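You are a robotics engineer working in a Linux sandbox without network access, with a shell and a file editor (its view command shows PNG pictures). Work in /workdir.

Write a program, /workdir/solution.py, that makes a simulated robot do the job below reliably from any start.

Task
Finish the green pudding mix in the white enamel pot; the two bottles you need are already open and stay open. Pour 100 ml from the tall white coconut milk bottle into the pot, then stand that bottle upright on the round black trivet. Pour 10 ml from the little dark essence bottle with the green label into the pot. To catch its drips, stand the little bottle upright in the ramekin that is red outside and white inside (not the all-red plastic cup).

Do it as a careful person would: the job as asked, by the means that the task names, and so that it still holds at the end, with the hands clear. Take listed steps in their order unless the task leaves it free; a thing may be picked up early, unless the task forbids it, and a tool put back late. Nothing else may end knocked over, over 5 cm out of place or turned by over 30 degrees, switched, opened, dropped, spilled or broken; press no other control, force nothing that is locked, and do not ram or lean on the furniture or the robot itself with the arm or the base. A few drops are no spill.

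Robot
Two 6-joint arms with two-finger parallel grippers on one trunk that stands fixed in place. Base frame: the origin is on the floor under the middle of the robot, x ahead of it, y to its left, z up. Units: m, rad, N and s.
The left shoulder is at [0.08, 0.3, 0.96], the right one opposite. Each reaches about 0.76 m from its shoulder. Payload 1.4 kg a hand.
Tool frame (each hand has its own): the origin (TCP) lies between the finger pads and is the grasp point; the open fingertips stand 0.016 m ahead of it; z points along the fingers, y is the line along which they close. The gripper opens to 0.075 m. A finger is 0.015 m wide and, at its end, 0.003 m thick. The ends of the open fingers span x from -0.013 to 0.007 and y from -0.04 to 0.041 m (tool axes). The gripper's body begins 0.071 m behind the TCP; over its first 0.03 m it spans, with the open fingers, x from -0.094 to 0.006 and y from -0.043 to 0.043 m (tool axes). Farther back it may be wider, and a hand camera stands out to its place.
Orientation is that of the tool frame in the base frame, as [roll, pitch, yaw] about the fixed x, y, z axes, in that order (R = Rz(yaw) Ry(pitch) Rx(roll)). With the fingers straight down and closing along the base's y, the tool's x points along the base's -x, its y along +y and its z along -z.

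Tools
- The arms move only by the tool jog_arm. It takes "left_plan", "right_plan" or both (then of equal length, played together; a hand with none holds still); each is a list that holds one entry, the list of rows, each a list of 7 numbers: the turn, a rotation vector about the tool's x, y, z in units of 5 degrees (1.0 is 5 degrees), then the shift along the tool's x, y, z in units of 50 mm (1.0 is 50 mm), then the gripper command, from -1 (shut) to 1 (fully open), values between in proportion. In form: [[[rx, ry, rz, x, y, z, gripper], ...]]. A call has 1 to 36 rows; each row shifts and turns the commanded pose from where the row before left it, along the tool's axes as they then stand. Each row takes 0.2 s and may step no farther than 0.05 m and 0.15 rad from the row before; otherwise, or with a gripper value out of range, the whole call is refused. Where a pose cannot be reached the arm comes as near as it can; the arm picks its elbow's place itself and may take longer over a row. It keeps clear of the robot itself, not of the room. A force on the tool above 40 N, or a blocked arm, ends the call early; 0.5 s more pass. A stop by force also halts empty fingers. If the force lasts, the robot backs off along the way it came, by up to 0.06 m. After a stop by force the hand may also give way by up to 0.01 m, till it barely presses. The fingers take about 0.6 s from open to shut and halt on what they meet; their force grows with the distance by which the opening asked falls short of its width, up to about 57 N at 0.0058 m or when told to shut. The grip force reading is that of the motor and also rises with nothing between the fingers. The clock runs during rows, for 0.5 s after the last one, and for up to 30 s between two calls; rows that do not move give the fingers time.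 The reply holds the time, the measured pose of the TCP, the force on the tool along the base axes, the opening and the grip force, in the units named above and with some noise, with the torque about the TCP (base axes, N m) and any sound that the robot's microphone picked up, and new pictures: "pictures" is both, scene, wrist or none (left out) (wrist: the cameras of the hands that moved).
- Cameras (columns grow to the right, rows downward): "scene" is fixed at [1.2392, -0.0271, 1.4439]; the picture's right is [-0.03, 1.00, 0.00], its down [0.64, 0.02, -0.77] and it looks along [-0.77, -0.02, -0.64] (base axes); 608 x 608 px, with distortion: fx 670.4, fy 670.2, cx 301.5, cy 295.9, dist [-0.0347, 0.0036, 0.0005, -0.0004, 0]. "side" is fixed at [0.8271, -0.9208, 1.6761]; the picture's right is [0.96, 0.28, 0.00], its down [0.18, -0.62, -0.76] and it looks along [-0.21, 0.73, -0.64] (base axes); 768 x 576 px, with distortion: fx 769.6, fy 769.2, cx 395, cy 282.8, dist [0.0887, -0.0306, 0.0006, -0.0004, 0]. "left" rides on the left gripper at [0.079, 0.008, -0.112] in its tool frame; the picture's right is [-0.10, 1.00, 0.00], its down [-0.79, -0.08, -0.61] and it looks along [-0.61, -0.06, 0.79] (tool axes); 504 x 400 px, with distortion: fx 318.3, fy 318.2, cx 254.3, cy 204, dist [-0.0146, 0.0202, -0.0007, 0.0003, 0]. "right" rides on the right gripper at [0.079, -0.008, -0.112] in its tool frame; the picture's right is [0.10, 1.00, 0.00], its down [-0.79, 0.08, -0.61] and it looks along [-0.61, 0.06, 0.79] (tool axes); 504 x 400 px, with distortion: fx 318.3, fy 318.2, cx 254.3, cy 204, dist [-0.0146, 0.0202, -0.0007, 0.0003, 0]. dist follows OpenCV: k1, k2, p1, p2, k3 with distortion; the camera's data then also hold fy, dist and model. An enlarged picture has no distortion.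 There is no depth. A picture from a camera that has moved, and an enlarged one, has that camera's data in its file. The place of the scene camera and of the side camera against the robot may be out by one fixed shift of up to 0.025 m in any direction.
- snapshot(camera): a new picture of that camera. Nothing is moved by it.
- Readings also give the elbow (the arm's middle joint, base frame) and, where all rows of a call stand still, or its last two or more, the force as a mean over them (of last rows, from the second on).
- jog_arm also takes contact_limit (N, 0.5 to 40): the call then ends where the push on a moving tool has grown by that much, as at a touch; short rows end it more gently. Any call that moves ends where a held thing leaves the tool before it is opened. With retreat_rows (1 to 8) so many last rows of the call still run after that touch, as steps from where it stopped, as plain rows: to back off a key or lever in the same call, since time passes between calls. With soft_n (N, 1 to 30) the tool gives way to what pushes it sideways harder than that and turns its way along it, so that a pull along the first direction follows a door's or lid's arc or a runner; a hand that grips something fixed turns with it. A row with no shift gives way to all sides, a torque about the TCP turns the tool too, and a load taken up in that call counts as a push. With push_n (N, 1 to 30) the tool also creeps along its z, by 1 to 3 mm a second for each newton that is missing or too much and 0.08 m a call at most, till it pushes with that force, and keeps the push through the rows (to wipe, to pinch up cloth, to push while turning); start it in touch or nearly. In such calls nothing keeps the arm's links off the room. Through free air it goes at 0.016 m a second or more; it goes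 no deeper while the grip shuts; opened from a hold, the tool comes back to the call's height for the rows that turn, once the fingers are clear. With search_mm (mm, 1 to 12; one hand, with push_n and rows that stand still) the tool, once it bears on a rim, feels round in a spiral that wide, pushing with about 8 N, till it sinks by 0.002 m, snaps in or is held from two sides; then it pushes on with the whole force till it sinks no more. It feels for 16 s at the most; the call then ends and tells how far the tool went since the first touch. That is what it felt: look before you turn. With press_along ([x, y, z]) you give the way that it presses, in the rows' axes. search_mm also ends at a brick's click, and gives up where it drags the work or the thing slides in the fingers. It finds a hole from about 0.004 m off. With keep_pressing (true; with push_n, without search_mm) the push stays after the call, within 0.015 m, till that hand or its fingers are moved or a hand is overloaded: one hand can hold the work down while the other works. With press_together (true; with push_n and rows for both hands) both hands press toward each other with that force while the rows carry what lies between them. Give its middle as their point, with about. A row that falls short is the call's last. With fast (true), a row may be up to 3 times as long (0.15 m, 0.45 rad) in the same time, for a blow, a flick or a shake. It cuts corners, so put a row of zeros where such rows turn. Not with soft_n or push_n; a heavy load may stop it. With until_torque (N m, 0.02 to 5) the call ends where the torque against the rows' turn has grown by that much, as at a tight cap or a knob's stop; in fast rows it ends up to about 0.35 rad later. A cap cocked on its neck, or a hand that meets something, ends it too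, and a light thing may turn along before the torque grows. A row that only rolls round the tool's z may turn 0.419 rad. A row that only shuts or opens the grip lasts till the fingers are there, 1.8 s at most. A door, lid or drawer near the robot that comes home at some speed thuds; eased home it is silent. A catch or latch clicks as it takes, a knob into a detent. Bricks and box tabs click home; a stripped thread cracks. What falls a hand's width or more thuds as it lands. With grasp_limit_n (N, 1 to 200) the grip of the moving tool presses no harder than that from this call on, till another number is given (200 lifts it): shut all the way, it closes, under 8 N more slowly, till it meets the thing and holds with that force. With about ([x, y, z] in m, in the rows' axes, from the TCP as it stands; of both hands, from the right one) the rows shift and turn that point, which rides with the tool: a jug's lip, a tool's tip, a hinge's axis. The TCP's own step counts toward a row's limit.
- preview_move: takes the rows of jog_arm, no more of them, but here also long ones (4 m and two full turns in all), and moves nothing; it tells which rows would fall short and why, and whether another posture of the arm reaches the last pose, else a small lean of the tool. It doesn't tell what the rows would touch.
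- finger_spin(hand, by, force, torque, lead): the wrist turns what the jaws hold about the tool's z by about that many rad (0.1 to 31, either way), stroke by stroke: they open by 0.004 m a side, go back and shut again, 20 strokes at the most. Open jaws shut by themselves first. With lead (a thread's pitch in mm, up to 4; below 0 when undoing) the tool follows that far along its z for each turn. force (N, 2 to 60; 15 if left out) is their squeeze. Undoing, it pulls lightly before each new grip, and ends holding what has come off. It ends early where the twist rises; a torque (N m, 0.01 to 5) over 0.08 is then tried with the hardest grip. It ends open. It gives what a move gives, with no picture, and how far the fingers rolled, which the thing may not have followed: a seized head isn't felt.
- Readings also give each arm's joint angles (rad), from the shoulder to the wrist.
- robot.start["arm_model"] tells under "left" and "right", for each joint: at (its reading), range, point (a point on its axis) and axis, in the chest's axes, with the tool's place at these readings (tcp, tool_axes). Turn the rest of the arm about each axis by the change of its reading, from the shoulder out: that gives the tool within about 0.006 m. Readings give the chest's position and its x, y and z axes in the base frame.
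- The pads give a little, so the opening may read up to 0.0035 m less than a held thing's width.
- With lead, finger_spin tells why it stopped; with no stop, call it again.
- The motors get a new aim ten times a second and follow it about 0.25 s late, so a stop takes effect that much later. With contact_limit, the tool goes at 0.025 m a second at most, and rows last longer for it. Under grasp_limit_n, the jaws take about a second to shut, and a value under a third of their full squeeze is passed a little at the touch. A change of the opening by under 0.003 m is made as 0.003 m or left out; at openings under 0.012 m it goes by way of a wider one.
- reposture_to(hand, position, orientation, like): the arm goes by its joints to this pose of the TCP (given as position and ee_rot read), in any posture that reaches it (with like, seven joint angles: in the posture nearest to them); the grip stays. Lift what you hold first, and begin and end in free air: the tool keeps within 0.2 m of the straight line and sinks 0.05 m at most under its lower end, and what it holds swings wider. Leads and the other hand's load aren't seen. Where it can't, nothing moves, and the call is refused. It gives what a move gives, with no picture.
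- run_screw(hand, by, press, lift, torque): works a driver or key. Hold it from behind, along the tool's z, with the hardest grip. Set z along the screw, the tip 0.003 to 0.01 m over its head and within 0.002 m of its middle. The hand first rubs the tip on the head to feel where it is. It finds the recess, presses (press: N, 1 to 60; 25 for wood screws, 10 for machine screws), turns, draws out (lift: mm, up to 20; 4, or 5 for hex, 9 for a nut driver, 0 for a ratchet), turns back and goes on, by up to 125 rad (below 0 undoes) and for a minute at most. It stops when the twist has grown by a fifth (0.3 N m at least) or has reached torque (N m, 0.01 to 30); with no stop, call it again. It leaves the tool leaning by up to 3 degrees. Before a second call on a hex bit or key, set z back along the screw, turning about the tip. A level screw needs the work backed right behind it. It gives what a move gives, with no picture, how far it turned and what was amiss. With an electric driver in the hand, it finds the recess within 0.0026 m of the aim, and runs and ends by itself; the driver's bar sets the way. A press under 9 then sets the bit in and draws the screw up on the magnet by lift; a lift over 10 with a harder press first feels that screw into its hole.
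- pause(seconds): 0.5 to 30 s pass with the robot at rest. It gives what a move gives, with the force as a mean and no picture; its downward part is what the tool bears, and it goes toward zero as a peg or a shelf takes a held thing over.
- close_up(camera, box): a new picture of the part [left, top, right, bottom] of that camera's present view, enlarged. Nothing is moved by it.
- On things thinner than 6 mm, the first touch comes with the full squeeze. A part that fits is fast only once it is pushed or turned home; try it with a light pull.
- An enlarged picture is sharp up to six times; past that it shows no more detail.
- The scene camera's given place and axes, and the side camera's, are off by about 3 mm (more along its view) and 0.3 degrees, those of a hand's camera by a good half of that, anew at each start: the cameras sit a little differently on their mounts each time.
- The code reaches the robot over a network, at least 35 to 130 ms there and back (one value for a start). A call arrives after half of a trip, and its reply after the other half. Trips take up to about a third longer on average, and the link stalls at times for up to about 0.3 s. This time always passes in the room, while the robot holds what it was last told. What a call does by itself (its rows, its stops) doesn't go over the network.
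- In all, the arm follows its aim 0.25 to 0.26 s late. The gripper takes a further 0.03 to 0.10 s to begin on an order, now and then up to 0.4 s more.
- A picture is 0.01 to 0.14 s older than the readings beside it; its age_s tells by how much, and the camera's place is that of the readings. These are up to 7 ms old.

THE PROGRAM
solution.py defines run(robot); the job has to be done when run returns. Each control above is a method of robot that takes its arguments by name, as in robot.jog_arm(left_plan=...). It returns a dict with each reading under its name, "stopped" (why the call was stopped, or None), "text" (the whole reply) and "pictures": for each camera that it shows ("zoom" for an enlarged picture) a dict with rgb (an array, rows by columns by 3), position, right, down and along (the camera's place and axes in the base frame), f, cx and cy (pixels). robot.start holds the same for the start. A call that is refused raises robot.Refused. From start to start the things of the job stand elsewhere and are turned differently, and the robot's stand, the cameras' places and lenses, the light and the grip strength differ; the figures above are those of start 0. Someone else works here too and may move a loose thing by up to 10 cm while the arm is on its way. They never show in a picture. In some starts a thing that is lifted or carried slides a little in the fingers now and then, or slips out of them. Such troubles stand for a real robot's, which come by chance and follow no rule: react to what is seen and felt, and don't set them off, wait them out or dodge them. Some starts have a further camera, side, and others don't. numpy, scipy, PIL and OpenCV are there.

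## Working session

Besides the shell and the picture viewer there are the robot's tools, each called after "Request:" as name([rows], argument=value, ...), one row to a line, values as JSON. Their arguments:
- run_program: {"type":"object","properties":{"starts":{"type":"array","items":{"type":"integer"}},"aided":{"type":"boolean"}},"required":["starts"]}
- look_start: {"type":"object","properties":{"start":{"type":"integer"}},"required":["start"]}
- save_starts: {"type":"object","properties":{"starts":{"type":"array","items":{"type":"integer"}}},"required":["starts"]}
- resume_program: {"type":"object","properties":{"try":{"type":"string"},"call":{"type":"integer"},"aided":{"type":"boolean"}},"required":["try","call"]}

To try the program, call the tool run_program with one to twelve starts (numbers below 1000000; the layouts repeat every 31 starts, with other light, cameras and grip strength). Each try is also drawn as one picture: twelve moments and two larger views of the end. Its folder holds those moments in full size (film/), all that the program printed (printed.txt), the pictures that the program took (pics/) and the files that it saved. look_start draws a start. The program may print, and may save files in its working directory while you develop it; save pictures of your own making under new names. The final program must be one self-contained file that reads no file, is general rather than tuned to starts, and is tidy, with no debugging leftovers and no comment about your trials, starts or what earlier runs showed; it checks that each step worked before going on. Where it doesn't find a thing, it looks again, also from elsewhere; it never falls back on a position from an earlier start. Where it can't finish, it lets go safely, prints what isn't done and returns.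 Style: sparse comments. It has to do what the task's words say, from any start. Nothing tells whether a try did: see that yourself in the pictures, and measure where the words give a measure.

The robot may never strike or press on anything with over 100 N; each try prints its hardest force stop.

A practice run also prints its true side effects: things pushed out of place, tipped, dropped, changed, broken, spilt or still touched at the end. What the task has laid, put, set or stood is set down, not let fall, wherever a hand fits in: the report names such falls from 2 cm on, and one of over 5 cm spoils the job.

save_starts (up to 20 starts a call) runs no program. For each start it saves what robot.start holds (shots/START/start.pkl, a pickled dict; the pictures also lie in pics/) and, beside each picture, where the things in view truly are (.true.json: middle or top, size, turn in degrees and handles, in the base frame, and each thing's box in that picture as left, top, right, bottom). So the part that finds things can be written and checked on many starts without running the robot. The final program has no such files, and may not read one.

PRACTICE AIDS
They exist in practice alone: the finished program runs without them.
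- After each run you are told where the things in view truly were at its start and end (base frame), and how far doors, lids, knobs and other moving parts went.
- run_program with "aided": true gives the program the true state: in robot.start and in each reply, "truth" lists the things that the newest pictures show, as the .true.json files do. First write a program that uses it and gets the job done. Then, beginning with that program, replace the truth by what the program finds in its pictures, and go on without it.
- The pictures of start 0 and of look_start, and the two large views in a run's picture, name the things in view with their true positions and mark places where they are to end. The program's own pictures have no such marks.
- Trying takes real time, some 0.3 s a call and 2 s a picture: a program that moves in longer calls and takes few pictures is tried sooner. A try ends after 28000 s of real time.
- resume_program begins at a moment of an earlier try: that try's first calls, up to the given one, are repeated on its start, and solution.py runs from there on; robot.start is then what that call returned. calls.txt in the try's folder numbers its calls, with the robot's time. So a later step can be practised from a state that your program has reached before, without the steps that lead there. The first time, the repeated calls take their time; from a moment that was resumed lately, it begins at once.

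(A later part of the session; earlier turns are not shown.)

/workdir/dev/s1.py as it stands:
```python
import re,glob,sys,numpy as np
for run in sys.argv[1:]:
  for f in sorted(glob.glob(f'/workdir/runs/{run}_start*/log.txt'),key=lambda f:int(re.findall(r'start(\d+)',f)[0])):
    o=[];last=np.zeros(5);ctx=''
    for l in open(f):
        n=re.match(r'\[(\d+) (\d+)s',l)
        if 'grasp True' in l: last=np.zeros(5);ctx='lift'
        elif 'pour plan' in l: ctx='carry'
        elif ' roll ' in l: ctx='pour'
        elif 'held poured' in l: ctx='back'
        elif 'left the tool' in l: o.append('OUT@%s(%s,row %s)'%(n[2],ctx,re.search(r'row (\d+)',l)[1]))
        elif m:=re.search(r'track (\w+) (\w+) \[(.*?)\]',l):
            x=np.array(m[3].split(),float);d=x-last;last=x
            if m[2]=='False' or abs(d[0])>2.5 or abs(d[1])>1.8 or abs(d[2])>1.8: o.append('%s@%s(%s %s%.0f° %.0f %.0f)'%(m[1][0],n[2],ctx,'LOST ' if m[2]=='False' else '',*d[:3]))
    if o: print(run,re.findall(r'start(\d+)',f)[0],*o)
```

Request:
run_program(starts=[64,67,73,75,77,52,55,51,72,70,54,58], aided=true)

```text
start 64: the program ran to its end; ended at 325 s after 285 calls; force stops 0; side effects: none; picture: runs/029_start64/film.png
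truly, at the start (base frame, m): coconut milk bottle middle [0.757, -0.064, 0.859], turned -45.0 degrees; enamel pot middle [0.678, 0.172, 0.806], turned -34.0 degrees; trivet top [0.581, -0.134, 0.778], turned 150.0 degrees; pandan essence bottle middle [0.362, 0.086, 0.805], turned 113.0 degrees; ramekin middle [0.389, -0.035, 0.783], turned 59.0 degrees; fluted pudding mould middle [0.423, 0.409, 0.795], turned -45.0 degrees; lid middle [0.622, 0.368, 0.767], turned -45.0 degrees; trivet middle [0.581, -0.134, 0.769], turned 150.0 degrees; gas knob middle [0.224, 0.492, 0.807], turned to 0.0 degrees (shut 0.0, open 170.0); banana slice middle [0.567, 0.519, 0.768], turned -167.0 degrees; cartridge lock middle [0.366, 0.596, 0.798], slid to 0.0 (shut 0.0, open 0.01); cartridge cover middle [0.347, 0.604, 0.842], turned to -0.0 degrees (shut 0.0, open 120.0); banana slice middle [0.547, 0.548, 0.768], turned -150.0 degrees; banana slice middle [0.601, 0.51, 0.768], turned -178.0 degrees; banana slice middle [0.58, 0.553, 0.768], turned -141.0 degrees; banana slice middle [0.55, 0.582, 0.768], turned 125.0 degrees
truly, at the end (base frame, m): coconut milk bottle middle [0.583, -0.132, 0.877], turned -53.0 degrees; enamel pot middle [0.678, 0.172, 0.806], turned -33.0 degrees; trivet top [0.581, -0.134, 0.778], turned 150.0 degrees; pandan essence bottle middle [0.393, -0.039, 0.813], turned 118.0 degrees; ramekin middle [0.389, -0.035, 0.783], turned 59.0 degrees; gas knob middle [0.224, 0.492, 0.807], turned to 0.0 degrees (shut 0.0, open 170.0); cartridge cover middle [0.347, 0.604, 0.842], turned to -0.0 degrees (shut 0.0, open 120.0); cartridge lock middle [0.366, 0.596, 0.798], slid to 0.0 (shut 0.0, open 0.01); fluted pudding mould middle [0.423, 0.409, 0.795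], turned -45.0 degrees; table gas stove middle [0.233, 0.679, 0.816], turned -45.0 degrees; banana slice middle [0.547, 0.548, 0.768], turned -150.0 degrees; banana slice middle [0.55, 0.582, 0.768], turned 125.0 degrees; banana slice middle [0.567, 0.519, 0.768], turned -167.0 degrees; banana slice middle [0.58, 0.553, 0.768], turned -141.0 degrees; banana slice middle [0.575, 0.607, 0.768], turned 68.0 degrees; banana slice middle [0.601, 0.51, 0.768], turned -178.0 degrees
truly, parts that move: gas knob turns from 0 (shut) to 170 (open) degrees: 0 at the start, 0 to 0 on the way, 0 at the end; cartridge lock slides from 0 (shut) to 10 (open) mm: 0 at the start, 0 to 0 on the way, 0 at the end; cartridge cover turns from 0 (shut) to 120 (open) degrees: -0 at the start, -0 to -0 on the way, -0 at the end; agar box flap turns from 0 (shut) to 150 (open) degrees: -0 at the start, -0 to -0 on the way, -0 at the end
poured [100.3, 10.0] stood 2 t 320.2 pics 209

start 67: the program ran to its end; ended at 345 s after 285 calls; force stops 0; side effects: none; picture: runs/029_start67/film.png
truly, at the start (base frame, m): coconut milk bottle middle [0.721, -0.028, 0.859], turned -45.0 degrees; enamel pot middle [0.665, 0.132, 0.806], turned 46.0 degrees; trivet top [0.557, -0.102, 0.778], turned -46.0 degrees; pandan essence bottle middle [0.358, 0.208, 0.805], turned -146.0 degrees; ramekin middle [0.383, -0.011, 0.783], turned -124.0 degrees; fluted pudding mould middle [0.387, 0.444, 0.795], turned -45.0 degrees; lid middle [0.587, 0.403, 0.767], turned -45.0 degrees; trivet middle [0.557, -0.102, 0.769], turned -46.0 degrees; banana slice middle [0.531, 0.554, 0.768], turned -167.0 degrees; gas knob middle [0.189, 0.527, 0.807], turned to 0.0 degrees (shut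 0.0, open 170.0); banana slice middle [0.565, 0.545, 0.768], turned -178.0 degrees; banana slice middle [0.511, 0.583, 0.768], turned -150.0 degrees; banana slice middle [0.544, 0.588, 0.768], turned -141.0 degrees; cartridge lock middle [0.331, 0.631, 0.798], slid to 0.0 (shut 0.0, open 0.01); banana slice middle [0.597, 0.56, 0.768], turned 141.0 degrees; cartridge cover middle [0.312, 0.64, 0.842], turned to -0.0 degrees (shut 0.0, open 120.0)
truly, at the end (base frame, m): coconut milk bottle middle [0.566, -0.101, 0.877], turned -47.0 degrees; enamel pot middle [0.665, 0.132, 0.806], turned 46.0 degrees; pandan essence bottle middle [0.383, 0.0, 0.813], turned -163.0 degrees; ramekin middle [0.383, -0.011, 0.783], turned -124.0 degrees; cartridge cover middle [0.312, 0.64, 0.842], turned to -0.0 degrees (shut 0.0, open 120.0); gas knob middle [0.189, 0.527, 0.807], turned to 0.0 degrees (shut 0.0, open 170.0); fluted pudding mould middle [0.387, 0.444, 0.795], turned -45.0 degrees; cartridge lock middle [0.331, 0.631, 0.798], slid to 0.0 (shut 0.0, open 0.01); table gas stove middle [0.198, 0.714, 0.816], turned -45.0 degrees; banana slice middle [0.511, 0.583, 0.768], turned -150.0 degrees; banana slice middle [0.531, 0.554, 0.768], turned -167.0 degrees; banana slice middle [0.515, 0.618, 0.768], turned 125.0 degrees; banana slice middle [0.544, 0.588, 0.768], turned -141.0 degrees; banana slice middle [0.565, 0.545, 0.768], turned -178.0 degrees; banana slice middle [0.539, 0.642, 0.768], turned 68.0 degrees; plate for the banana slices middle [0.561, 0.596, 0.77], turned -45.0 degrees
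truly, parts that move: gas knob turns from 0 (shut) to 170 (open) degrees: 0 at the start, 0 to 0 on the way, 0 at the end; cartridge lock slides from 0 (shut) to 10 (open) mm: 0 at the start, 0 to 0 on the way, 0 at the end; cartridge cover turns from 0 (shut) to 120 (open) degrees: -0 at the start, -0 to -0 on the way, -0 at the end; agar box flap turns from 0 (shut) to 150 (open) degrees: -0 at the start, -0 to -0 on the way, -0 at the end
poured [98.5, 9.5] stood 2 t 342.2 pics 211

start 73: the program ran to its end; ended at 349 s after 276 calls; force stops 0; side effects: none; picture: runs/029_start73/film.png
truly, at the start (base frame, m): coconut milk bottle middle [0.766, -0.093, 0.859], turned -51.0 degrees; enamel pot middle [0.758, 0.134, 0.806], turned -45.0 degrees; trivet top [0.654, -0.213, 0.778], turned 34.0 degrees; pandan essence bottle middle [0.549, 0.064, 0.805], turned -9.0 degrees; ramekin middle [0.441, -0.006, 0.783], turned 127.0 degrees; fluted pudding mould middle [0.458, 0.373, 0.795], turned -45.0 degrees; gas knob middle [0.26, 0.456, 0.807], turned to 0.0 degrees (shut 0.0, open 170.0); cartridge cover middle [0.382, 0.569, 0.842], turned to -0.0 degrees (shut 0.0, open 120.0); cartridge lock middle [0.402, 0.56, 0.798], slid to 0.0 (shut 0.0, open 0.01); lid middle [0.658, 0.332, 0.767], turned -45.0 degrees; trivet middle [0.654, -0.213, 0.769], turned 34.0 degrees; banana slice middle [0.602, 0.484, 0.768], turned -167.0 degrees; banana slice middle [0.582, 0.512, 0.768], turned -150.0 degrees; banana slice middle [0.636, 0.475, 0.768], turned -178.0 degrees; banana slice middle [0.615, 0.518, 0.768], turned -141.0 degrees; banana slice middle [0.585, 0.547, 0.768], turned 125.0 degrees
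truly, at the end (base frame, m): coconut milk bottle middle [0.657, -0.215, 0.877], turned -40.0 degrees; enamel pot middle [0.758, 0.134, 0.806], turned -45.0 degrees; trivet top [0.654, -0.213, 0.778], turned 34.0 degrees; pandan essence bottle middle [0.452, -0.003, 0.813], turned -20.0 degrees; ramekin middle [0.446, -0.005, 0.783], turned 130.0 degrees; gas knob middle [0.26, 0.456, 0.807], turned to 0.0 degrees (shut 0.0, open 170.0); cartridge cover middle [0.382, 0.569, 0.842], turned to -0.0 degrees (shut 0.0, open 120.0); cartridge lock middle [0.402, 0.56, 0.798], slid to 0.0 (shut 0.0, open 0.01); table gas stove middle [0.269, 0.643, 0.816], turned -45.0 degrees; fluted pudding mould middle [0.458, 0.373, 0.795], turned -45.0 degrees; banana slice middle [0.582, 0.512, 0.768], turned -150.0 degrees; banana slice middle [0.585, 0.547, 0.768], turned 125.0 degrees; banana slice middle [0.602, 0.484, 0.768], turned -167.0 degrees; banana slice middle [0.615, 0.518, 0.768], turned -141.0 degrees; banana slice middle [0.61, 0.572, 0.768], turned 68.0 degrees; banana slice middle [0.636, 0.475, 0.768], turned -178.0 degrees
truly, parts that move: gas knob turns from 0 (shut) to 170 (open) degrees: 0 at the start, 0 to 0 on the way, 0 at the end; cartridge cover turns from 0 (shut) to 120 (open) degrees: -0 at the start, -0 to -0 on the way, -0 at the end; cartridge lock slides from 0 (shut) to 10 (open) mm: 0 at the start, 0 to 0 on the way, 0 at the end
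poured [99.0, 10.4] stood 2 t 346.3 pics 198

start 75: the program ran to its end; ended at 13 s after 14 calls; force stops 0; side effects: none; picture: runs/029_start75/film.png
truly, at the start (base frame, m): coconut milk bottle middle [0.792, -0.099, 0.859], turned -45.0 degrees; enamel pot middle [0.758, 0.134, 0.806], turned -45.0 degrees; trivet top [0.67, -0.245, 0.778], turned 166.0 degrees; pandan essence bottle middle [0.391, 0.088, 0.805], turned -79.0 degrees; ramekin middle [0.408, -0.03, 0.783], turned 117.0 degrees; fluted pudding mould middle [0.458, 0.373, 0.795], turned -45.0 degrees; gas knob middle [0.26, 0.456, 0.807], turned to 0.0 degrees (shut 0.0, open 170.0); cartridge cover middle [0.382, 0.569, 0.842], turned to -0.0 degrees (shut 0.0, open 120.0); cartridge lock middle [0.402, 0.56, 0.798], slid to 0.0 (shut 0.0, open 0.01); lid middle [0.658, 0.332, 0.767], turned -45.0 degrees; trivet middle [0.67, -0.245, 0.769], turned 166.0 degrees; banana slice middle [0.602, 0.484, 0.768], turned -167.0 degrees; banana slice middle [0.582, 0.512, 0.768], turned -150.0 degrees; banana slice middle [0.636, 0.475, 0.768], turned -178.0 degrees; banana slice middle [0.615, 0.518, 0.768], turned -141.0 degrees; banana slice middle [0.585, 0.547, 0.768], turned 125.0 degrees
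truly, at the end (base frame, m): coconut milk bottle middle [0.792, -0.099, 0.859], turned -45.0 degrees; enamel pot middle [0.758, 0.134, 0.806], turned -45.0 degrees; trivet top [0.67, -0.245, 0.778], turned 166.0 degrees; pandan essence bottle middle [0.391, 0.088, 0.805], turned -79.0 degrees; ramekin middle [0.408, -0.03, 0.783], turned 117.0 degrees; cartridge cover middle [0.382, 0.569, 0.842], turned to -0.0 degrees (shut 0.0, open 120.0); gas knob middle [0.26, 0.456, 0.807], turned to 0.0 degrees (shut 0.0, open 170.0); gas cartridge middle [0.366, 0.564, 0.807], turned -45.0 degrees; cartridge lock middle [0.402, 0.56, 0.798], slid to 0.0 (shut 0.0, open 0.01); table gas stove middle [0.269, 0.643, 0.816], turned -45.0 degrees; fluted pudding mould middle [0.458, 0.373, 0.795], turned -45.0 degrees; banana slice middle [0.582, 0.512, 0.768], turned -150.0 degrees; banana slice middle [0.585, 0.547, 0.768], turned 125.0 degrees; banana slice middle [0.602, 0.484, 0.768], turned -167.0 degrees; banana slice middle [0.615, 0.518, 0.768], turned -141.0 degrees; banana slice middle [0.61, 0.572, 0.768], turned 68.0 degrees
truly, parts that move: gas knob turns from 0 (shut) to 170 (open) degrees: 0 at the start, 0 to 0 on the way, 0 at the end; cartridge cover turns from 0 (shut) to 120 (open) degrees: -0 at the start, -0 to -0 on the way, -0 at the end; cartridge lock slides from 0 (shut) to 10 (open) mm: 0 at the start, 0 to 0 on the way, 0 at the end
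Stopped: no arm can get at the milk bottle
Not done: about 0 ml were poured from the milk bottle, for 100
Not done: the milk bottle is not seen standing at the trivet
Not done: about 0 ml were poured from the essence bottle, for 10
Not done: the essence bottle is not seen standing at the ramekin
poured [0.0, 0.0] stood 0 t 6.9 pics 16

start 77: the program ran to its end; ended at 389 s after 343 calls; force stops 0; side effects: none; picture: runs/029_start77/film.png
truly, at the start (base frame, m): coconut milk bottle middle [0.757, -0.064, 0.859], turned -45.0 degrees; enamel pot middle [0.722, 0.17, 0.806], turned -45.0 degrees; trivet top [0.603, -0.129, 0.778], turned -55.0 degrees; pandan essence bottle middle [0.482, 0.153, 0.805], turned 52.0 degrees; ramekin middle [0.33, 0.053, 0.783], turned 150.0 degrees; fluted pudding mould middle [0.423, 0.409, 0.795], turned -45.0 degrees; lid middle [0.622, 0.368, 0.767], turned -45.0 degrees; gas knob middle [0.224, 0.492, 0.807], turned to 0.0 degrees (shut 0.0, open 170.0); trivet middle [0.603, -0.129, 0.769], turned -55.0 degrees; banana slice middle [0.567, 0.519, 0.768], turned -167.0 degrees; cartridge lock middle [0.366, 0.596, 0.798], slid to 0.0 (shut 0.0, open 0.01); cartridge cover middle [0.347, 0.604, 0.842], turned to -0.0 degrees (shut 0.0, open 120.0); banana slice middle [0.547, 0.548, 0.768], turned -150.0 degrees; banana slice middle [0.601, 0.51, 0.768], turned -178.0 degrees; banana slice middle [0.58, 0.553, 0.768], turned -141.0 degrees; banana slice middle [0.55, 0.582, 0.768], turned 125.0 degrees
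truly, at the end (base frame, m): coconut milk bottle middle [0.605, -0.126, 0.877], turned -50.0 degrees; enamel pot middle [0.722, 0.17, 0.806], turned -45.0 degrees; trivet top [0.603, -0.129, 0.778], turned -55.0 degrees; pandan essence bottle middle [0.332, 0.052, 0.813], turned 23.0 degrees; ramekin middle [0.33, 0.053, 0.783], turned 150.0 degrees; cartridge cover middle [0.347, 0.604, 0.842], turned to -0.0 degrees (shut 0.0, open 120.0); gas knob middle [0.224, 0.492, 0.807], turned to 0.0 degrees (shut 0.0, open 170.0); cartridge lock middle [0.366, 0.596, 0.798], slid to 0.0 (shut 0.0, open 0.01); fluted pudding mould middle [0.423, 0.409, 0.795], turned -45.0 degrees; table gas stove middle [0.233, 0.679, 0.816], turned -45.0 degrees; banana slice middle [0.547, 0.548, 0.768], turned -150.0 degrees; banana slice middle [0.55, 0.582, 0.768], turned 125.0 degrees; banana slice middle [0.567, 0.519, 0.768], turned -167.0 degrees; banana slice middle [0.58, 0.553, 0.768], turned -141.0 degrees; banana slice middle [0.575, 0.607, 0.768], turned 68.0 degrees; banana slice middle [0.601, 0.51, 0.768], turned -178.0 degrees
truly, parts that move: gas knob turns from 0 (shut) to 170 (open) degrees: 0 at the start, 0 to 0 on the way, 0 at the end; cartridge lock slides from 0 (shut) to 10 (open) mm: 0 at the start, 0 to 0 on the way, 0 at the end; cartridge cover turns from 0 (shut) to 120 (open) degrees: -0 at the start, -0 to -0 on the way, -0 at the end; agar box flap turns from 0 (shut) to 150 (open) degrees: -0 at the start, -0 to -0 on the way, -0 at the end; agar box flap turns from 0 (shut) to 150 (open) degrees: 110 at the start, 110 to 110 on the way, 110 at the end; agar box flap turns from 0 (shut) to 150 (open) degrees: -0 at the start, -0 to -0 on the way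, -0 at the end
poured [98.0, 10.0] stood 2 t 386.1 pics 249

start 52: the program ran to its end; ended at 322 s after 274 calls; force stops 0; side effects: none; picture: runs/029_start52/film.png
truly, at the start (base frame, m): coconut milk bottle middle [0.721, -0.099, 0.859], turned -45.0 degrees; enamel pot middle [0.653, 0.081, 0.806], turned 46.0 degrees; trivet top [0.545, -0.175, 0.778], turned 130.0 degrees; pandan essence bottle middle [0.443, 0.004, 0.805], turned 109.0 degrees; ramekin middle [0.35, -0.035, 0.783], turned -145.0 degrees; fluted pudding mould middle [0.387, 0.373, 0.795], turned -45.0 degrees; trivet middle [0.545, -0.175, 0.769], turned 130.0 degrees; lid middle [0.587, 0.332, 0.767], turned -45.0 degrees; banana slice middle [0.531, 0.484, 0.768], turned -167.0 degrees; banana slice middle [0.511, 0.512, 0.768], turned -150.0 degrees; banana slice middle [0.565, 0.475, 0.768], turned -178.0 degrees; gas knob middle [0.189, 0.456, 0.807], turned to 0.0 degrees (shut 0.0, open 170.0); cartridge lock middle [0.331, 0.56, 0.798], slid to 0.0 (shut 0.0, open 0.01); cartridge cover middle [0.312, 0.569, 0.842], turned to -0.0 degrees (shut 0.0, open 120.0); banana slice middle [0.544, 0.518, 0.768], turned -141.0 degrees; banana slice middle [0.515, 0.547, 0.768], turned 125.0 degrees
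truly, at the end (base frame, m): coconut milk bottle middle [0.55, -0.164, 0.877], turned -46.0 degrees; enamel pot middle [0.653, 0.081, 0.806], turned 46.0 degrees; trivet top [0.545, -0.175, 0.778], turned 130.0 degrees; pandan essence bottle middle [0.349, -0.029, 0.813], turned 109.0 degrees; ramekin middle [0.35, -0.035, 0.783], turned -144.0 degrees; cartridge cover middle [0.312, 0.569, 0.842], turned to -0.0 degrees (shut 0.0, open 120.0); gas knob middle [0.189, 0.456, 0.807], turned to 0.0 degrees (shut 0.0, open 170.0); cartridge lock middle [0.331, 0.56, 0.798], slid to 0.0 (shut 0.0, open 0.01); fluted pudding mould middle [0.387, 0.373, 0.795], turned -45.0 degrees; table gas stove middle [0.198, 0.643, 0.816], turned -45.0 degrees; banana slice middle [0.511, 0.512, 0.768], turned -150.0 degrees; banana slice middle [0.515, 0.547, 0.768], turned 125.0 degrees; banana slice middle [0.531, 0.484, 0.768], turned -167.0 degrees; banana slice middle [0.544, 0.518, 0.768], turned -141.0 degrees; banana slice middle [0.539, 0.572, 0.768], turned 68.0 degrees; plate for the banana slices middle [0.561, 0.525, 0.77], turned -45.0 degrees
truly, parts that move: gas knob turns from 0 (shut) to 170 (open) degrees: 0 at the start, 0 to 0 on the way, 0 at the end; cartridge lock slides from 0 (shut) to 10 (open) mm: 0 at the start, 0 to 0 on the way, 0 at the end; cartridge cover turns from 0 (shut) to 120 (open) degrees: -0 at the start, -0 to -0 on the way, -0 at the end; agar box flap turns from 0 (shut) to 150 (open) degrees: -0 at the start, -0 to -0 on the way, -0 at the end
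poured [100.2, 9.7] stood 2 t 319.8 pics 205

start 55: the program ran to its end; ended at 366 s after 299 calls; force stops 0; side effects: none; picture: runs/029_start55/film.png
truly, at the start (base frame, m): coconut milk bottle middle [0.686, -0.064, 0.859], turned -45.0 degrees; enamel pot middle [0.652, 0.17, 0.806], turned -45.0 degrees; trivet top [0.47, -0.101, 0.778], turned -58.0 degrees; pandan essence bottle middle [0.468, 0.099, 0.805], turned -122.0 degrees; ramekin middle [0.234, 0.08, 0.783], turned 46.0 degrees; fluted pudding mould middle [0.352, 0.409, 0.795], turned -45.0 degrees; lid middle [0.552, 0.368, 0.767], turned -45.0 degrees; trivet middle [0.47, -0.101, 0.769], turned -58.0 degrees; banana slice middle [0.496, 0.519, 0.768], turned -167.0 degrees; banana slice middle [0.53, 0.51, 0.768], turned -178.0 degrees; banana slice middle [0.476, 0.548, 0.768], turned -150.0 degrees; banana slice middle [0.509, 0.553, 0.768], turned -141.0 degrees; banana slice middle [0.561, 0.525, 0.768], turned 141.0 degrees; banana slice middle [0.54, 0.55, 0.768], turned -117.0 degrees; plate for the banana slices middle [0.525, 0.561, 0.77], turned -45.0 degrees; banana slice middle [0.479, 0.582, 0.768], turned 125.0 degrees
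truly, at the end (base frame, m): coconut milk bottle middle [0.474, -0.102, 0.877], turned -56.0 degrees; enamel pot middle [0.652, 0.17, 0.806], turned -45.0 degrees; pandan essence bottle middle [0.237, 0.079, 0.813], turned -47.0 degrees; ramekin middle [0.234, 0.08, 0.783], turned 46.0 degrees; cartridge cover middle [0.276, 0.604, 0.842], turned to -0.0 degrees (shut 0.0, open 120.0); gas knob middle [0.154, 0.492, 0.807], turned to 0.0 degrees (shut 0.0, open 170.0); cartridge lock middle [0.296, 0.596, 0.798], slid to 0.0 (shut 0.0, open 0.01); fluted pudding mould middle [0.352, 0.409, 0.795], turned -45.0 degrees; banana slice middle [0.476, 0.548, 0.768], turned -150.0 degrees; table gas stove middle [0.163, 0.679, 0.816], turned -45.0 degrees; banana slice middle [0.496, 0.519, 0.768], turned -167.0 degrees; banana slice middle [0.479, 0.582, 0.768], turned 125.0 degrees; banana slice middle [0.509, 0.553, 0.768], turned -141.0 degrees; banana slice middle [0.53, 0.51, 0.768], turned -178.0 degrees; banana slice middle [0.504, 0.607, 0.768], turned 68.0 degrees; plate for the banana slices middle [0.525, 0.561, 0.77], turned -45.0 degrees
truly, parts that move: cartridge cover turns from 0 (shut) to 120 (open) degrees: -0 at the start, -0 to -0 on the way, -0 at the end; gas knob turns from 0 (shut) to 170 (open) degrees: 0 at the start, 0 to 0 on the way, 0 at the end; cartridge lock slides from 0 (shut) to 10 (open) mm: 0 at the start, 0 to 0 on the way, 0 at the end; agar box flap turns from 0 (shut) to 150 (open) degrees: -0 at the start, -0 to -0 on the way, -0 at the end
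poured [98.8, 9.6] stood 2 t 363.9 pics 216

start 51: the program ran to its end; ended at 312 s after 249 calls; force stops 0; side effects: none; picture: runs/029_start51/film.png
truly, at the start (base frame, m): coconut milk bottle middle [0.721, -0.028, 0.859], turned -45.0 degrees; enamel pot middle [0.687, 0.205, 0.806], turned -45.0 degrees; trivet top [0.589, -0.156, 0.778], turned 1.0 degrees; pandan essence bottle middle [0.34, 0.142, 0.805], turned 98.0 degrees; ramekin middle [0.491, 0.032, 0.783], turned 105.0 degrees; fluted pudding mould middle [0.387, 0.444, 0.795], turned -45.0 degrees; lid middle [0.587, 0.403, 0.767], turned -45.0 degrees; trivet middle [0.589, -0.156, 0.769], turned 1.0 degrees; banana slice middle [0.531, 0.554, 0.768], turned -167.0 degrees; gas knob middle [0.189, 0.527, 0.807], turned to 0.0 degrees (shut 0.0, open 170.0); banana slice middle [0.565, 0.545, 0.768], turned -178.0 degrees; banana slice middle [0.511, 0.583, 0.768], turned -150.0 degrees; banana slice middle [0.544, 0.588, 0.768], turned -141.0 degrees; banana slice middle [0.597, 0.56, 0.768], turned 141.0 degrees; cartridge lock middle [0.331, 0.631, 0.798], slid to 0.0 (shut 0.0, open 0.01); cartridge cover middle [0.312, 0.64, 0.842], turned to -0.0 degrees (shut 0.0, open 120.0)
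truly, at the end (base frame, m): coconut milk bottle middle [0.592, -0.157, 0.877], turned -47.0 degrees; enamel pot middle [0.687, 0.205, 0.806], turned -45.0 degrees; trivet top [0.589, -0.156, 0.778], turned 1.0 degrees; pandan essence bottle middle [0.495, 0.034, 0.813], turned 116.0 degrees; ramekin middle [0.491, 0.032, 0.783], turned 106.0 degrees; cartridge cover middle [0.312, 0.64, 0.842], turned to -0.0 degrees (shut 0.0, open 120.0); gas knob middle [0.189, 0.527, 0.807], turned to 0.0 degrees (shut 0.0, open 170.0); fluted pudding mould middle [0.387, 0.444, 0.795], turned -45.0 degrees; gas cartridge middle [0.295, 0.634, 0.807], turned -45.0 degrees; cartridge lock middle [0.331, 0.631, 0.798], slid to 0.0 (shut 0.0, open 0.01); table gas stove middle [0.198, 0.714, 0.816], turned -45.0 degrees; banana slice middle [0.511, 0.583, 0.768], turned -150.0 degrees; banana slice middle [0.531, 0.554, 0.768], turned -167.0 degrees; banana slice middle [0.515, 0.618, 0.768], turned 125.0 degrees; banana slice middle [0.544, 0.588, 0.768], turned -141.0 degrees; banana slice middle [0.565, 0.545, 0.768], turned -178.0 degrees
truly, parts that move: gas knob turns from 0 (shut) to 170 (open) degrees: 0 at the start, 0 to 0 on the way, 0 at the end; cartridge lock slides from 0 (shut) to 10 (open) mm: 0 at the start, 0 to 0 on the way, 0 at the end; cartridge cover turns from 0 (shut) to 120 (open) degrees: -0 at the start, -0 to -0 on the way, -0 at the end; agar box flap turns from 0 (shut) to 150 (open) degrees: -0 at the start, -0 to -0 on the way, -0 at the end; agar box flap turns from 0 (shut) to 150 (open) degrees: -0 at the start, -0 to -0 on the way, -0 at the end; agar box flap turns from 0 (shut) to 150 (open) degrees: 110 at the start, 110 to 110 on the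 way, 110 at the end
poured [98.9, 9.7] stood 2 t 308.7 pics 183

start 72: the program ran to its end; ended at 346 s after 294 calls; force stops 0; side effects: none; picture: runs/029_start72/film.png
truly, at the start (base frame, m): coconut milk bottle middle [0.757, -0.064, 0.859], turned -45.0 degrees; enamel pot middle [0.722, 0.17, 0.806], turned -45.0 degrees; trivet top [0.698, -0.285, 0.778], turned 157.0 degrees; pandan essence bottle middle [0.455, 0.103, 0.805], turned -160.0 degrees; ramekin middle [0.552, 0.035, 0.783], turned -177.0 degrees; fluted pudding mould middle [0.423, 0.409, 0.795], turned -45.0 degrees; lid middle [0.622, 0.368, 0.767], turned -45.0 degrees; gas knob middle [0.224, 0.492, 0.807], turned to 0.0 degrees (shut 0.0, open 170.0); banana slice middle [0.567, 0.519, 0.768], turned -167.0 degrees; cartridge lock middle [0.366, 0.596, 0.798], slid to 0.0 (shut 0.0, open 0.01); cartridge cover middle [0.347, 0.604, 0.842], turned to -0.0 degrees (shut 0.0, open 120.0); banana slice middle [0.547, 0.548, 0.768], turned -150.0 degrees; banana slice middle [0.601, 0.51, 0.768], turned -178.0 degrees; gas cartridge middle [0.33, 0.599, 0.807], turned -45.0 degrees; trivet middle [0.698, -0.285, 0.769], turned 157.0 degrees; banana slice middle [0.58, 0.553, 0.768], turned -141.0 degrees
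truly, at the end (base frame, m): coconut milk bottle middle [0.707, -0.284, 0.877], turned -73.0 degrees; enamel pot middle [0.722, 0.17, 0.806], turned -45.0 degrees; trivet top [0.698, -0.285, 0.778], turned 157.0 degrees; pandan essence bottle middle [0.517, -0.022, 0.813], turned -171.0 degrees; ramekin middle [0.513, -0.026, 0.783], turned -176.0 degrees; gas knob middle [0.224, 0.492, 0.807], turned to 0.0 degrees (shut 0.0, open 170.0); cartridge cover middle [0.347, 0.604, 0.842], turned to -0.0 degrees (shut 0.0, open 120.0); gas cartridge middle [0.33, 0.599, 0.807], turned -45.0 degrees; cartridge lock middle [0.366, 0.596, 0.798], slid to 0.0 (shut 0.0, open 0.01); fluted pudding mould middle [0.423, 0.409, 0.795], turned -45.0 degrees; table gas stove middle [0.233, 0.679, 0.816], turned -45.0 degrees; banana slice middle [0.547, 0.548, 0.768], turned -150.0 degrees; banana slice middle [0.55, 0.582, 0.768], turned 125.0 degrees; banana slice middle [0.567, 0.519, 0.768], turned -167.0 degrees; banana slice middle [0.58, 0.553, 0.768], turned -141.0 degrees; banana slice middle [0.575, 0.607, 0.768], turned 68.0 degrees
truly, parts that move: gas knob turns from 0 (shut) to 170 (open) degrees: 0 at the start, 0 to 0 on the way, 0 at the end; cartridge lock slides from 0 (shut) to 10 (open) mm: 0 at the start, 0 to 0 on the way, 0 at the end; cartridge cover turns from 0 (shut) to 120 (open) degrees: -0 at the start, -0 to -0 on the way, -0 at the end; agar box flap turns from 0 (shut) to 150 (open) degrees: -0 at the start, -0 to -0 on the way, -0 at the end; agar box flap turns from 0 (shut) to 150 (open) degrees: -0 at the start, -0 to -0 on the way, -0 at the end; agar box flap turns from 0 (shut) to 150 (open) degrees: 110 at the start, 110 to 110 on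 the way, 110 at the end
poured [99.5, 10.2] stood 2 t 343.3 pics 214

start 70: the program ran to its end; ended at 308 s after 273 calls; force stops 0; side effects: none; picture: runs/029_start70/film.png
truly, at the start (base frame, m): coconut milk bottle middle [0.721, -0.099, 0.859], turned -45.0 degrees; enamel pot middle [0.687, 0.134, 0.806], turned -45.0 degrees; trivet top [0.52, -0.157, 0.778], turned -127.0 degrees; pandan essence bottle middle [0.349, 0.111, 0.805], turned -93.0 degrees; ramekin middle [0.441, 0.035, 0.783], turned 109.0 degrees; fluted pudding mould middle [0.387, 0.373, 0.795], turned -45.0 degrees; trivet middle [0.52, -0.157, 0.769], turned -127.0 degrees; lid middle [0.587, 0.332, 0.767], turned -45.0 degrees; banana slice middle [0.531, 0.484, 0.768], turned -167.0 degrees; banana slice middle [0.511, 0.512, 0.768], turned -150.0 degrees; gas knob middle [0.189, 0.456, 0.807], turned to 0.0 degrees (shut 0.0, open 170.0); banana slice middle [0.565, 0.475, 0.768], turned -178.0 degrees; cartridge lock middle [0.331, 0.56, 0.798], slid to 0.0 (shut 0.0, open 0.01); cartridge cover middle [0.312, 0.569, 0.842], turned to -0.0 degrees (shut 0.0, open 120.0); banana slice middle [0.544, 0.518, 0.768], turned -141.0 degrees; banana slice middle [0.515, 0.547, 0.768], turned 125.0 degrees
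truly, at the end (base frame, m): coconut milk bottle middle [0.523, -0.149, 0.877], turned -56.0 degrees; enamel pot middle [0.687, 0.134, 0.806], turned -45.0 degrees; trivet top [0.52, -0.157, 0.778], turned -127.0 degrees; pandan essence bottle middle [0.437, 0.028, 0.813], turned -80.0 degrees; ramekin middle [0.441, 0.035, 0.783], turned 109.0 degrees; cartridge cover middle [0.312, 0.569, 0.842], turned to -0.0 degrees (shut 0.0, open 120.0); gas knob middle [0.189, 0.456, 0.807], turned to 0.0 degrees (shut 0.0, open 170.0); cartridge lock middle [0.331, 0.56, 0.798], slid to 0.0 (shut 0.0, open 0.01); fluted pudding mould middle [0.387, 0.373, 0.795], turned -45.0 degrees; table gas stove middle [0.198, 0.643, 0.816], turned -45.0 degrees; banana slice middle [0.511, 0.512, 0.768], turned -150.0 degrees; banana slice middle [0.515, 0.547, 0.768], turned 125.0 degrees; banana slice middle [0.531, 0.484, 0.768], turned -167.0 degrees; banana slice middle [0.544, 0.518, 0.768], turned -141.0 degrees; banana slice middle [0.539, 0.572, 0.768], turned 68.0 degrees; plate for the banana slices middle [0.561, 0.525, 0.77], turned -45.0 degrees
truly, parts that move: gas knob turns from 0 (shut) to 170 (open) degrees: 0 at the start, 0 to 0 on the way, 0 at the end; cartridge lock slides from 0 (shut) to 10 (open) mm: 0 at the start, 0 to 0 on the way, 0 at the end; cartridge cover turns from 0 (shut) to 120 (open) degrees: -0 at the start, -0 to -0 on the way, -0 at the end; agar box flap turns from 0 (shut) to 150 (open) degrees: -0 at the start, -0 to -0 on the way, -0 at the end
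poured [99.5, 9.9] stood 2 t 305.0 pics 205

start 54: the program ran to its end; ended at 320 s after 265 calls; force stops 0; side effects: none; picture: runs/029_start54/film.png
truly, at the start (base frame, m): coconut milk bottle middle [0.721, -0.099, 0.859], turned -45.0 degrees; enamel pot middle [0.66, 0.091, 0.806], turned 38.0 degrees; trivet top [0.679, -0.286, 0.778], turned 115.0 degrees; pandan essence bottle middle [0.397, 0.138, 0.805], turned 67.0 degrees; ramekin middle [0.342, -0.023, 0.783], turned -111.0 degrees; fluted pudding mould middle [0.387, 0.373, 0.795], turned -45.0 degrees; lid middle [0.587, 0.332, 0.767], turned -45.0 degrees; banana slice middle [0.531, 0.484, 0.768], turned -167.0 degrees; banana slice middle [0.511, 0.512, 0.768], turned -150.0 degrees; banana slice middle [0.565, 0.475, 0.768], turned -178.0 degrees; gas knob middle [0.189, 0.456, 0.807], turned to 0.0 degrees (shut 0.0, open 170.0); cartridge lock middle [0.331, 0.56, 0.798], slid to 0.0 (shut 0.0, open 0.01); cartridge cover middle [0.312, 0.569, 0.842], turned to -0.0 degrees (shut 0.0, open 120.0); banana slice middle [0.544, 0.518, 0.768], turned -141.0 degrees; banana slice middle [0.515, 0.547, 0.768], turned 125.0 degrees; banana slice middle [0.597, 0.489, 0.768], turned 141.0 degrees
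truly, at the end (base frame, m): coconut milk bottle middle [0.686, -0.285, 0.877], turned -65.0 degrees; enamel pot middle [0.66, 0.091, 0.806], turned 38.0 degrees; trivet top [0.679, -0.286, 0.778], turned 115.0 degrees; pandan essence bottle middle [0.351, -0.026, 0.813], turned 41.0 degrees; ramekin middle [0.342, -0.023, 0.783], turned -110.0 degrees; cartridge cover middle [0.312, 0.569, 0.842], turned to -0.0 degrees (shut 0.0, open 120.0); gas knob middle [0.189, 0.456, 0.807], turned to 0.0 degrees (shut 0.0, open 170.0); cartridge lock middle [0.331, 0.56, 0.798], slid to 0.0 (shut 0.0, open 0.01); fluted pudding mould middle [0.387, 0.373, 0.795], turned -45.0 degrees; table gas stove middle [0.198, 0.643, 0.816], turned -45.0 degrees; banana slice middle [0.511, 0.512, 0.768], turned -150.0 degrees; banana slice middle [0.515, 0.547, 0.768], turned 125.0 degrees; banana slice middle [0.531, 0.484, 0.768], turned -167.0 degrees; banana slice middle [0.544, 0.518, 0.768], turned -141.0 degrees; banana slice middle [0.539, 0.572, 0.768], turned 68.0 degrees; banana slice middle [0.565, 0.475, 0.768], turned -178.0 degrees
truly, parts that move: gas knob turns from 0 (shut) to 170 (open) degrees: 0 at the start, 0 to 0 on the way, 0 at the end; cartridge lock slides from 0 (shut) to 10 (open) mm: 0 at the start, 0 to 0 on the way, 0 at the end; cartridge cover turns from 0 (shut) to 120 (open) degrees: -0 at the start, -0 to -0 on the way, -0 at the end; agar box flap turns from 0 (shut) to 150 (open) degrees: -0 at the start, -0 to -0 on the way, -0 at the end
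poured [98.6, 9.8] stood 2 t 316.4 pics 194

start 58: the program ran to its end; ended at 299 s after 257 calls; force stops 0; side effects: none; picture: runs/029_start58/film.png
truly, at the start (base frame, m): coconut milk bottle middle [0.757, -0.134, 0.859], turned -45.0 degrees; enamel pot middle [0.683, 0.064, 0.806], turned -153.0 degrees; trivet top [0.704, -0.295, 0.778], turned 40.0 degrees; pandan essence bottle middle [0.395, 0.124, 0.805], turned -44.0 degrees; ramekin middle [0.452, -0.039, 0.783], turned -103.0 degrees; fluted pudding mould middle [0.423, 0.338, 0.795], turned -45.0 degrees; gas knob middle [0.224, 0.421, 0.807], turned to 0.0 degrees (shut 0.0, open 170.0); cartridge cover middle [0.347, 0.533, 0.842], turned to -0.0 degrees (shut 0.0, open 120.0); cartridge lock middle [0.366, 0.525, 0.798], slid to 0.0 (shut 0.0, open 0.01); lid middle [0.622, 0.297, 0.767], turned -45.0 degrees; banana slice middle [0.567, 0.448, 0.768], turned -167.0 degrees; banana slice middle [0.547, 0.477, 0.768], turned -150.0 degrees; banana slice middle [0.601, 0.439, 0.768], turned -178.0 degrees; banana slice middle [0.58, 0.482, 0.768], turned -141.0 degrees; banana slice middle [0.55, 0.512, 0.768], turned 125.0 degrees; plate for the banana slices middle [0.596, 0.49, 0.77], turned -45.0 degrees
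truly, at the end (base frame, m): coconut milk bottle middle [0.709, -0.296, 0.877], turned -59.0 degrees; enamel pot middle [0.683, 0.064, 0.806], turned -153.0 degrees; trivet top [0.704, -0.295, 0.778], turned 40.0 degrees; pandan essence bottle middle [0.455, -0.036, 0.813], turned -63.0 degrees; ramekin middle [0.452, -0.039, 0.783], turned -103.0 degrees; cartridge cover middle [0.347, 0.533, 0.842], turned to -0.0 degrees (shut 0.0, open 120.0); gas knob middle [0.224, 0.421, 0.807], turned to 0.0 degrees (shut 0.0, open 170.0); cartridge lock middle [0.366, 0.525, 0.798], slid to 0.0 (shut 0.0, open 0.01); table gas stove middle [0.233, 0.608, 0.816], turned -45.0 degrees; fluted pudding mould middle [0.423, 0.338, 0.795], turned -45.0 degrees; banana slice middle [0.547, 0.477, 0.768], turned -150.0 degrees; banana slice middle [0.55, 0.512, 0.768], turned 125.0 degrees; banana slice middle [0.567, 0.448, 0.768], turned -167.0 degrees; banana slice middle [0.575, 0.536, 0.768], turned 68.0 degrees; banana slice middle [0.58, 0.482, 0.768], turned -141.0 degrees; plate for the banana slices middle [0.596, 0.49, 0.77], turned -45.0 degrees
truly, parts that move: gas knob turns from 0 (shut) to 170 (open) degrees: 0 at the start, 0 to 0 on the way, 0 at the end; cartridge cover turns from 0 (shut) to 120 (open) degrees: -0 at the start, -0 to -0 on the way, -0 at the end; cartridge lock slides from 0 (shut) to 10 (open) mm: 0 at the start, 0 to 0 on the way, 0 at the end
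poured [99.5, 9.7] stood 2 t 296.4 pics 189
```

```bash
cd /workdir; cat runs/029_start75/log.txt | cut -c1-220; cat dev/w.py; python dev/s1.py 029
```

```text
[1 4s p4]   follow l {} lag 1.3 p [0.282 0.487 1.05 ] err [0. 1. 0.] dq [ 0.4  1.2  0.3 -3.   7.5  9.1] trim [-0.4 -1.2 -0.3  3.  -7.5 -9.1] q3 2.05
[2 7s p4]   follow r {} lag 2.4 p [ 0.283 -0.487  1.051] err [ 1.  -0.8  0.7] dq [ 6.3  6.8 -7.3  1.9 12.5  6.9] trim [ -6.3  -6.8   7.3  -1.9 -12.5  -6.9] q3 2.04
[4 7s p6]   cand pot [('1.30', 0.784, 0.115), ('0.14', 0.669, 0.521), ('0.14', 0.799, 0.177)]
[4 7s p6] find pot True [0.784 0.115 0.76 ] err [ 8.6 -1.9  0. ] handle 140.0 135.0
[6 7s p8]   inspect pot {'scene': ('0.66', [10.0, -3.8, 7.0]), 'side': ('0.61', [10.1, -1.9, 1.5])}
[8 7s p10]   cand pot [('1.30', 0.784, 0.114), ('0.14', 0.797, 0.178), ('0.11', 0.808, 0.318)]
[8 7s p10] find pot True [0.785 0.114 0.76 ] err [10.  -2.8  0. ] handle 140.0 135.0
[8 7s p10]   cand milk bottle [('1.31', 0.802, -0.1), ('0.23', 0.288, -0.022), ('0.22', 1.034, -0.074)]
[8 7s p10] find milk bottle True [ 0.802 -0.1    0.76 ] err [10.  -0.9  0. ]
[8 7s p10]   cand ramekin [('1.39', 0.418, -0.034), ('0.17', 1.178, 0.137), ('0.15', 1.038, 0.055)]
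[8 7s p10] find ramekin True [ 0.418 -0.034  0.76 ] err [ 9.8 -4.3  0. ]
[8 7s p10]   cand trivet [('0.69', 0.681, -0.25), ('0.12', 1.161, 0.18), ('0.12', -0.09, 0.229)]
[8 7s p10] find trivet True [ 0.681 -0.25   0.76 ] err [10.9 -5.2  0. ]
[8 7s p10]   cand mould [('1.53', 0.467, 0.364), ('0.20', 0.665, 0.517), ('0.13', 0.611, 0.469)]
[8 7s p10] find mould True [0.467 0.364 0.76 ] err [ 8.8 -9.4  0. ]
[8 7s p10]   cand essence bottle [('0.71', 0.401, 0.087), ('0.55', 0.701, 0.215), ('0.32', 0.69, 0.329)]
[8 7s p10] find essence bottle True [0.401 0.087 0.76 ] err [10.1 -1.4  0. ]
[10 7s p12]   cand trivet [('0.75', 0.681, -0.251), ('0.09', 0.672, -0.131), ('0.07', 0.733, -0.141)]
[10 7s p12] find trivet True [ 0.681 -0.25   0.76 ] err [10.9 -5.2  0. ]
[12 7s p14]   cand milk bottle [('1.32', 0.803, -0.102), ('0.14', 0.855, -0.294), ('0.13', 0.861, -0.073)]
[12 7s p14] find milk bottle True [ 0.802 -0.1    0.76 ] err [10.  -0.9  0. ]
[14 7s p16]   inspect milk bottle {'scene': ('0.69', [7.7, -4.4, 5.0]), 'side': ('0.68', [13.4, -0.4, 7.4])}
[14 7s p16] refine milk bottle err [10.6 -2.4  0. ]
exec(open('/workdir/dev/v.py').read())
for f in sorted(glob.glob('/workdir/src/[c-z]_*.py')): exec(open(f).read())
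import time
class FakeRobot:
    def __init__(s,st): s.start=st
def setup(s):
    rb=FakeRobot(start(s));arms=[Arm(rb,'left'),Arm(rb,'right')];room=Room(rb,arms)
    T=truths(s)
    for o in (s+31,s-31):
        if os.path.exists(f'/workdir/shots/{o}') and o>=0: T={**truths(o),**T}
    room.places={NAMES[n]:foot_of(t) for n,t in T.items() if n in NAMES}
    room.handle=np.array(rad(T['enamel pot']['yaw'])+np.pi)
    return arms,room,T
029 51 e@193(carry 1° -2 2)
029 52 e@255(pour -0° 2 -3) e@297(back -0° -1 2)
029 54 e@184(carry -0° 2 -2)
029 55 OUT@36(lift,row 11) e@247(pour -1° 2 -2)
029 64 OUT@40(lift,row 8) m@111(pour 1° 1 -2) e@184(carry -0° 0 -2) e@214(pour 0° 3 -1)
029 70 m@132(back 3° 3 -2) e@184(carry 2° 6 -2)
029 72 m@48(lift 1° 5 -0)
029 73 e@187(carry 3° 2 -4)
029 77 m@68(pour -0° 1 -2) e@196(pour 8° 5 -3) e@202(back -10° -7 6) e@367(back 4° -2 1)
```

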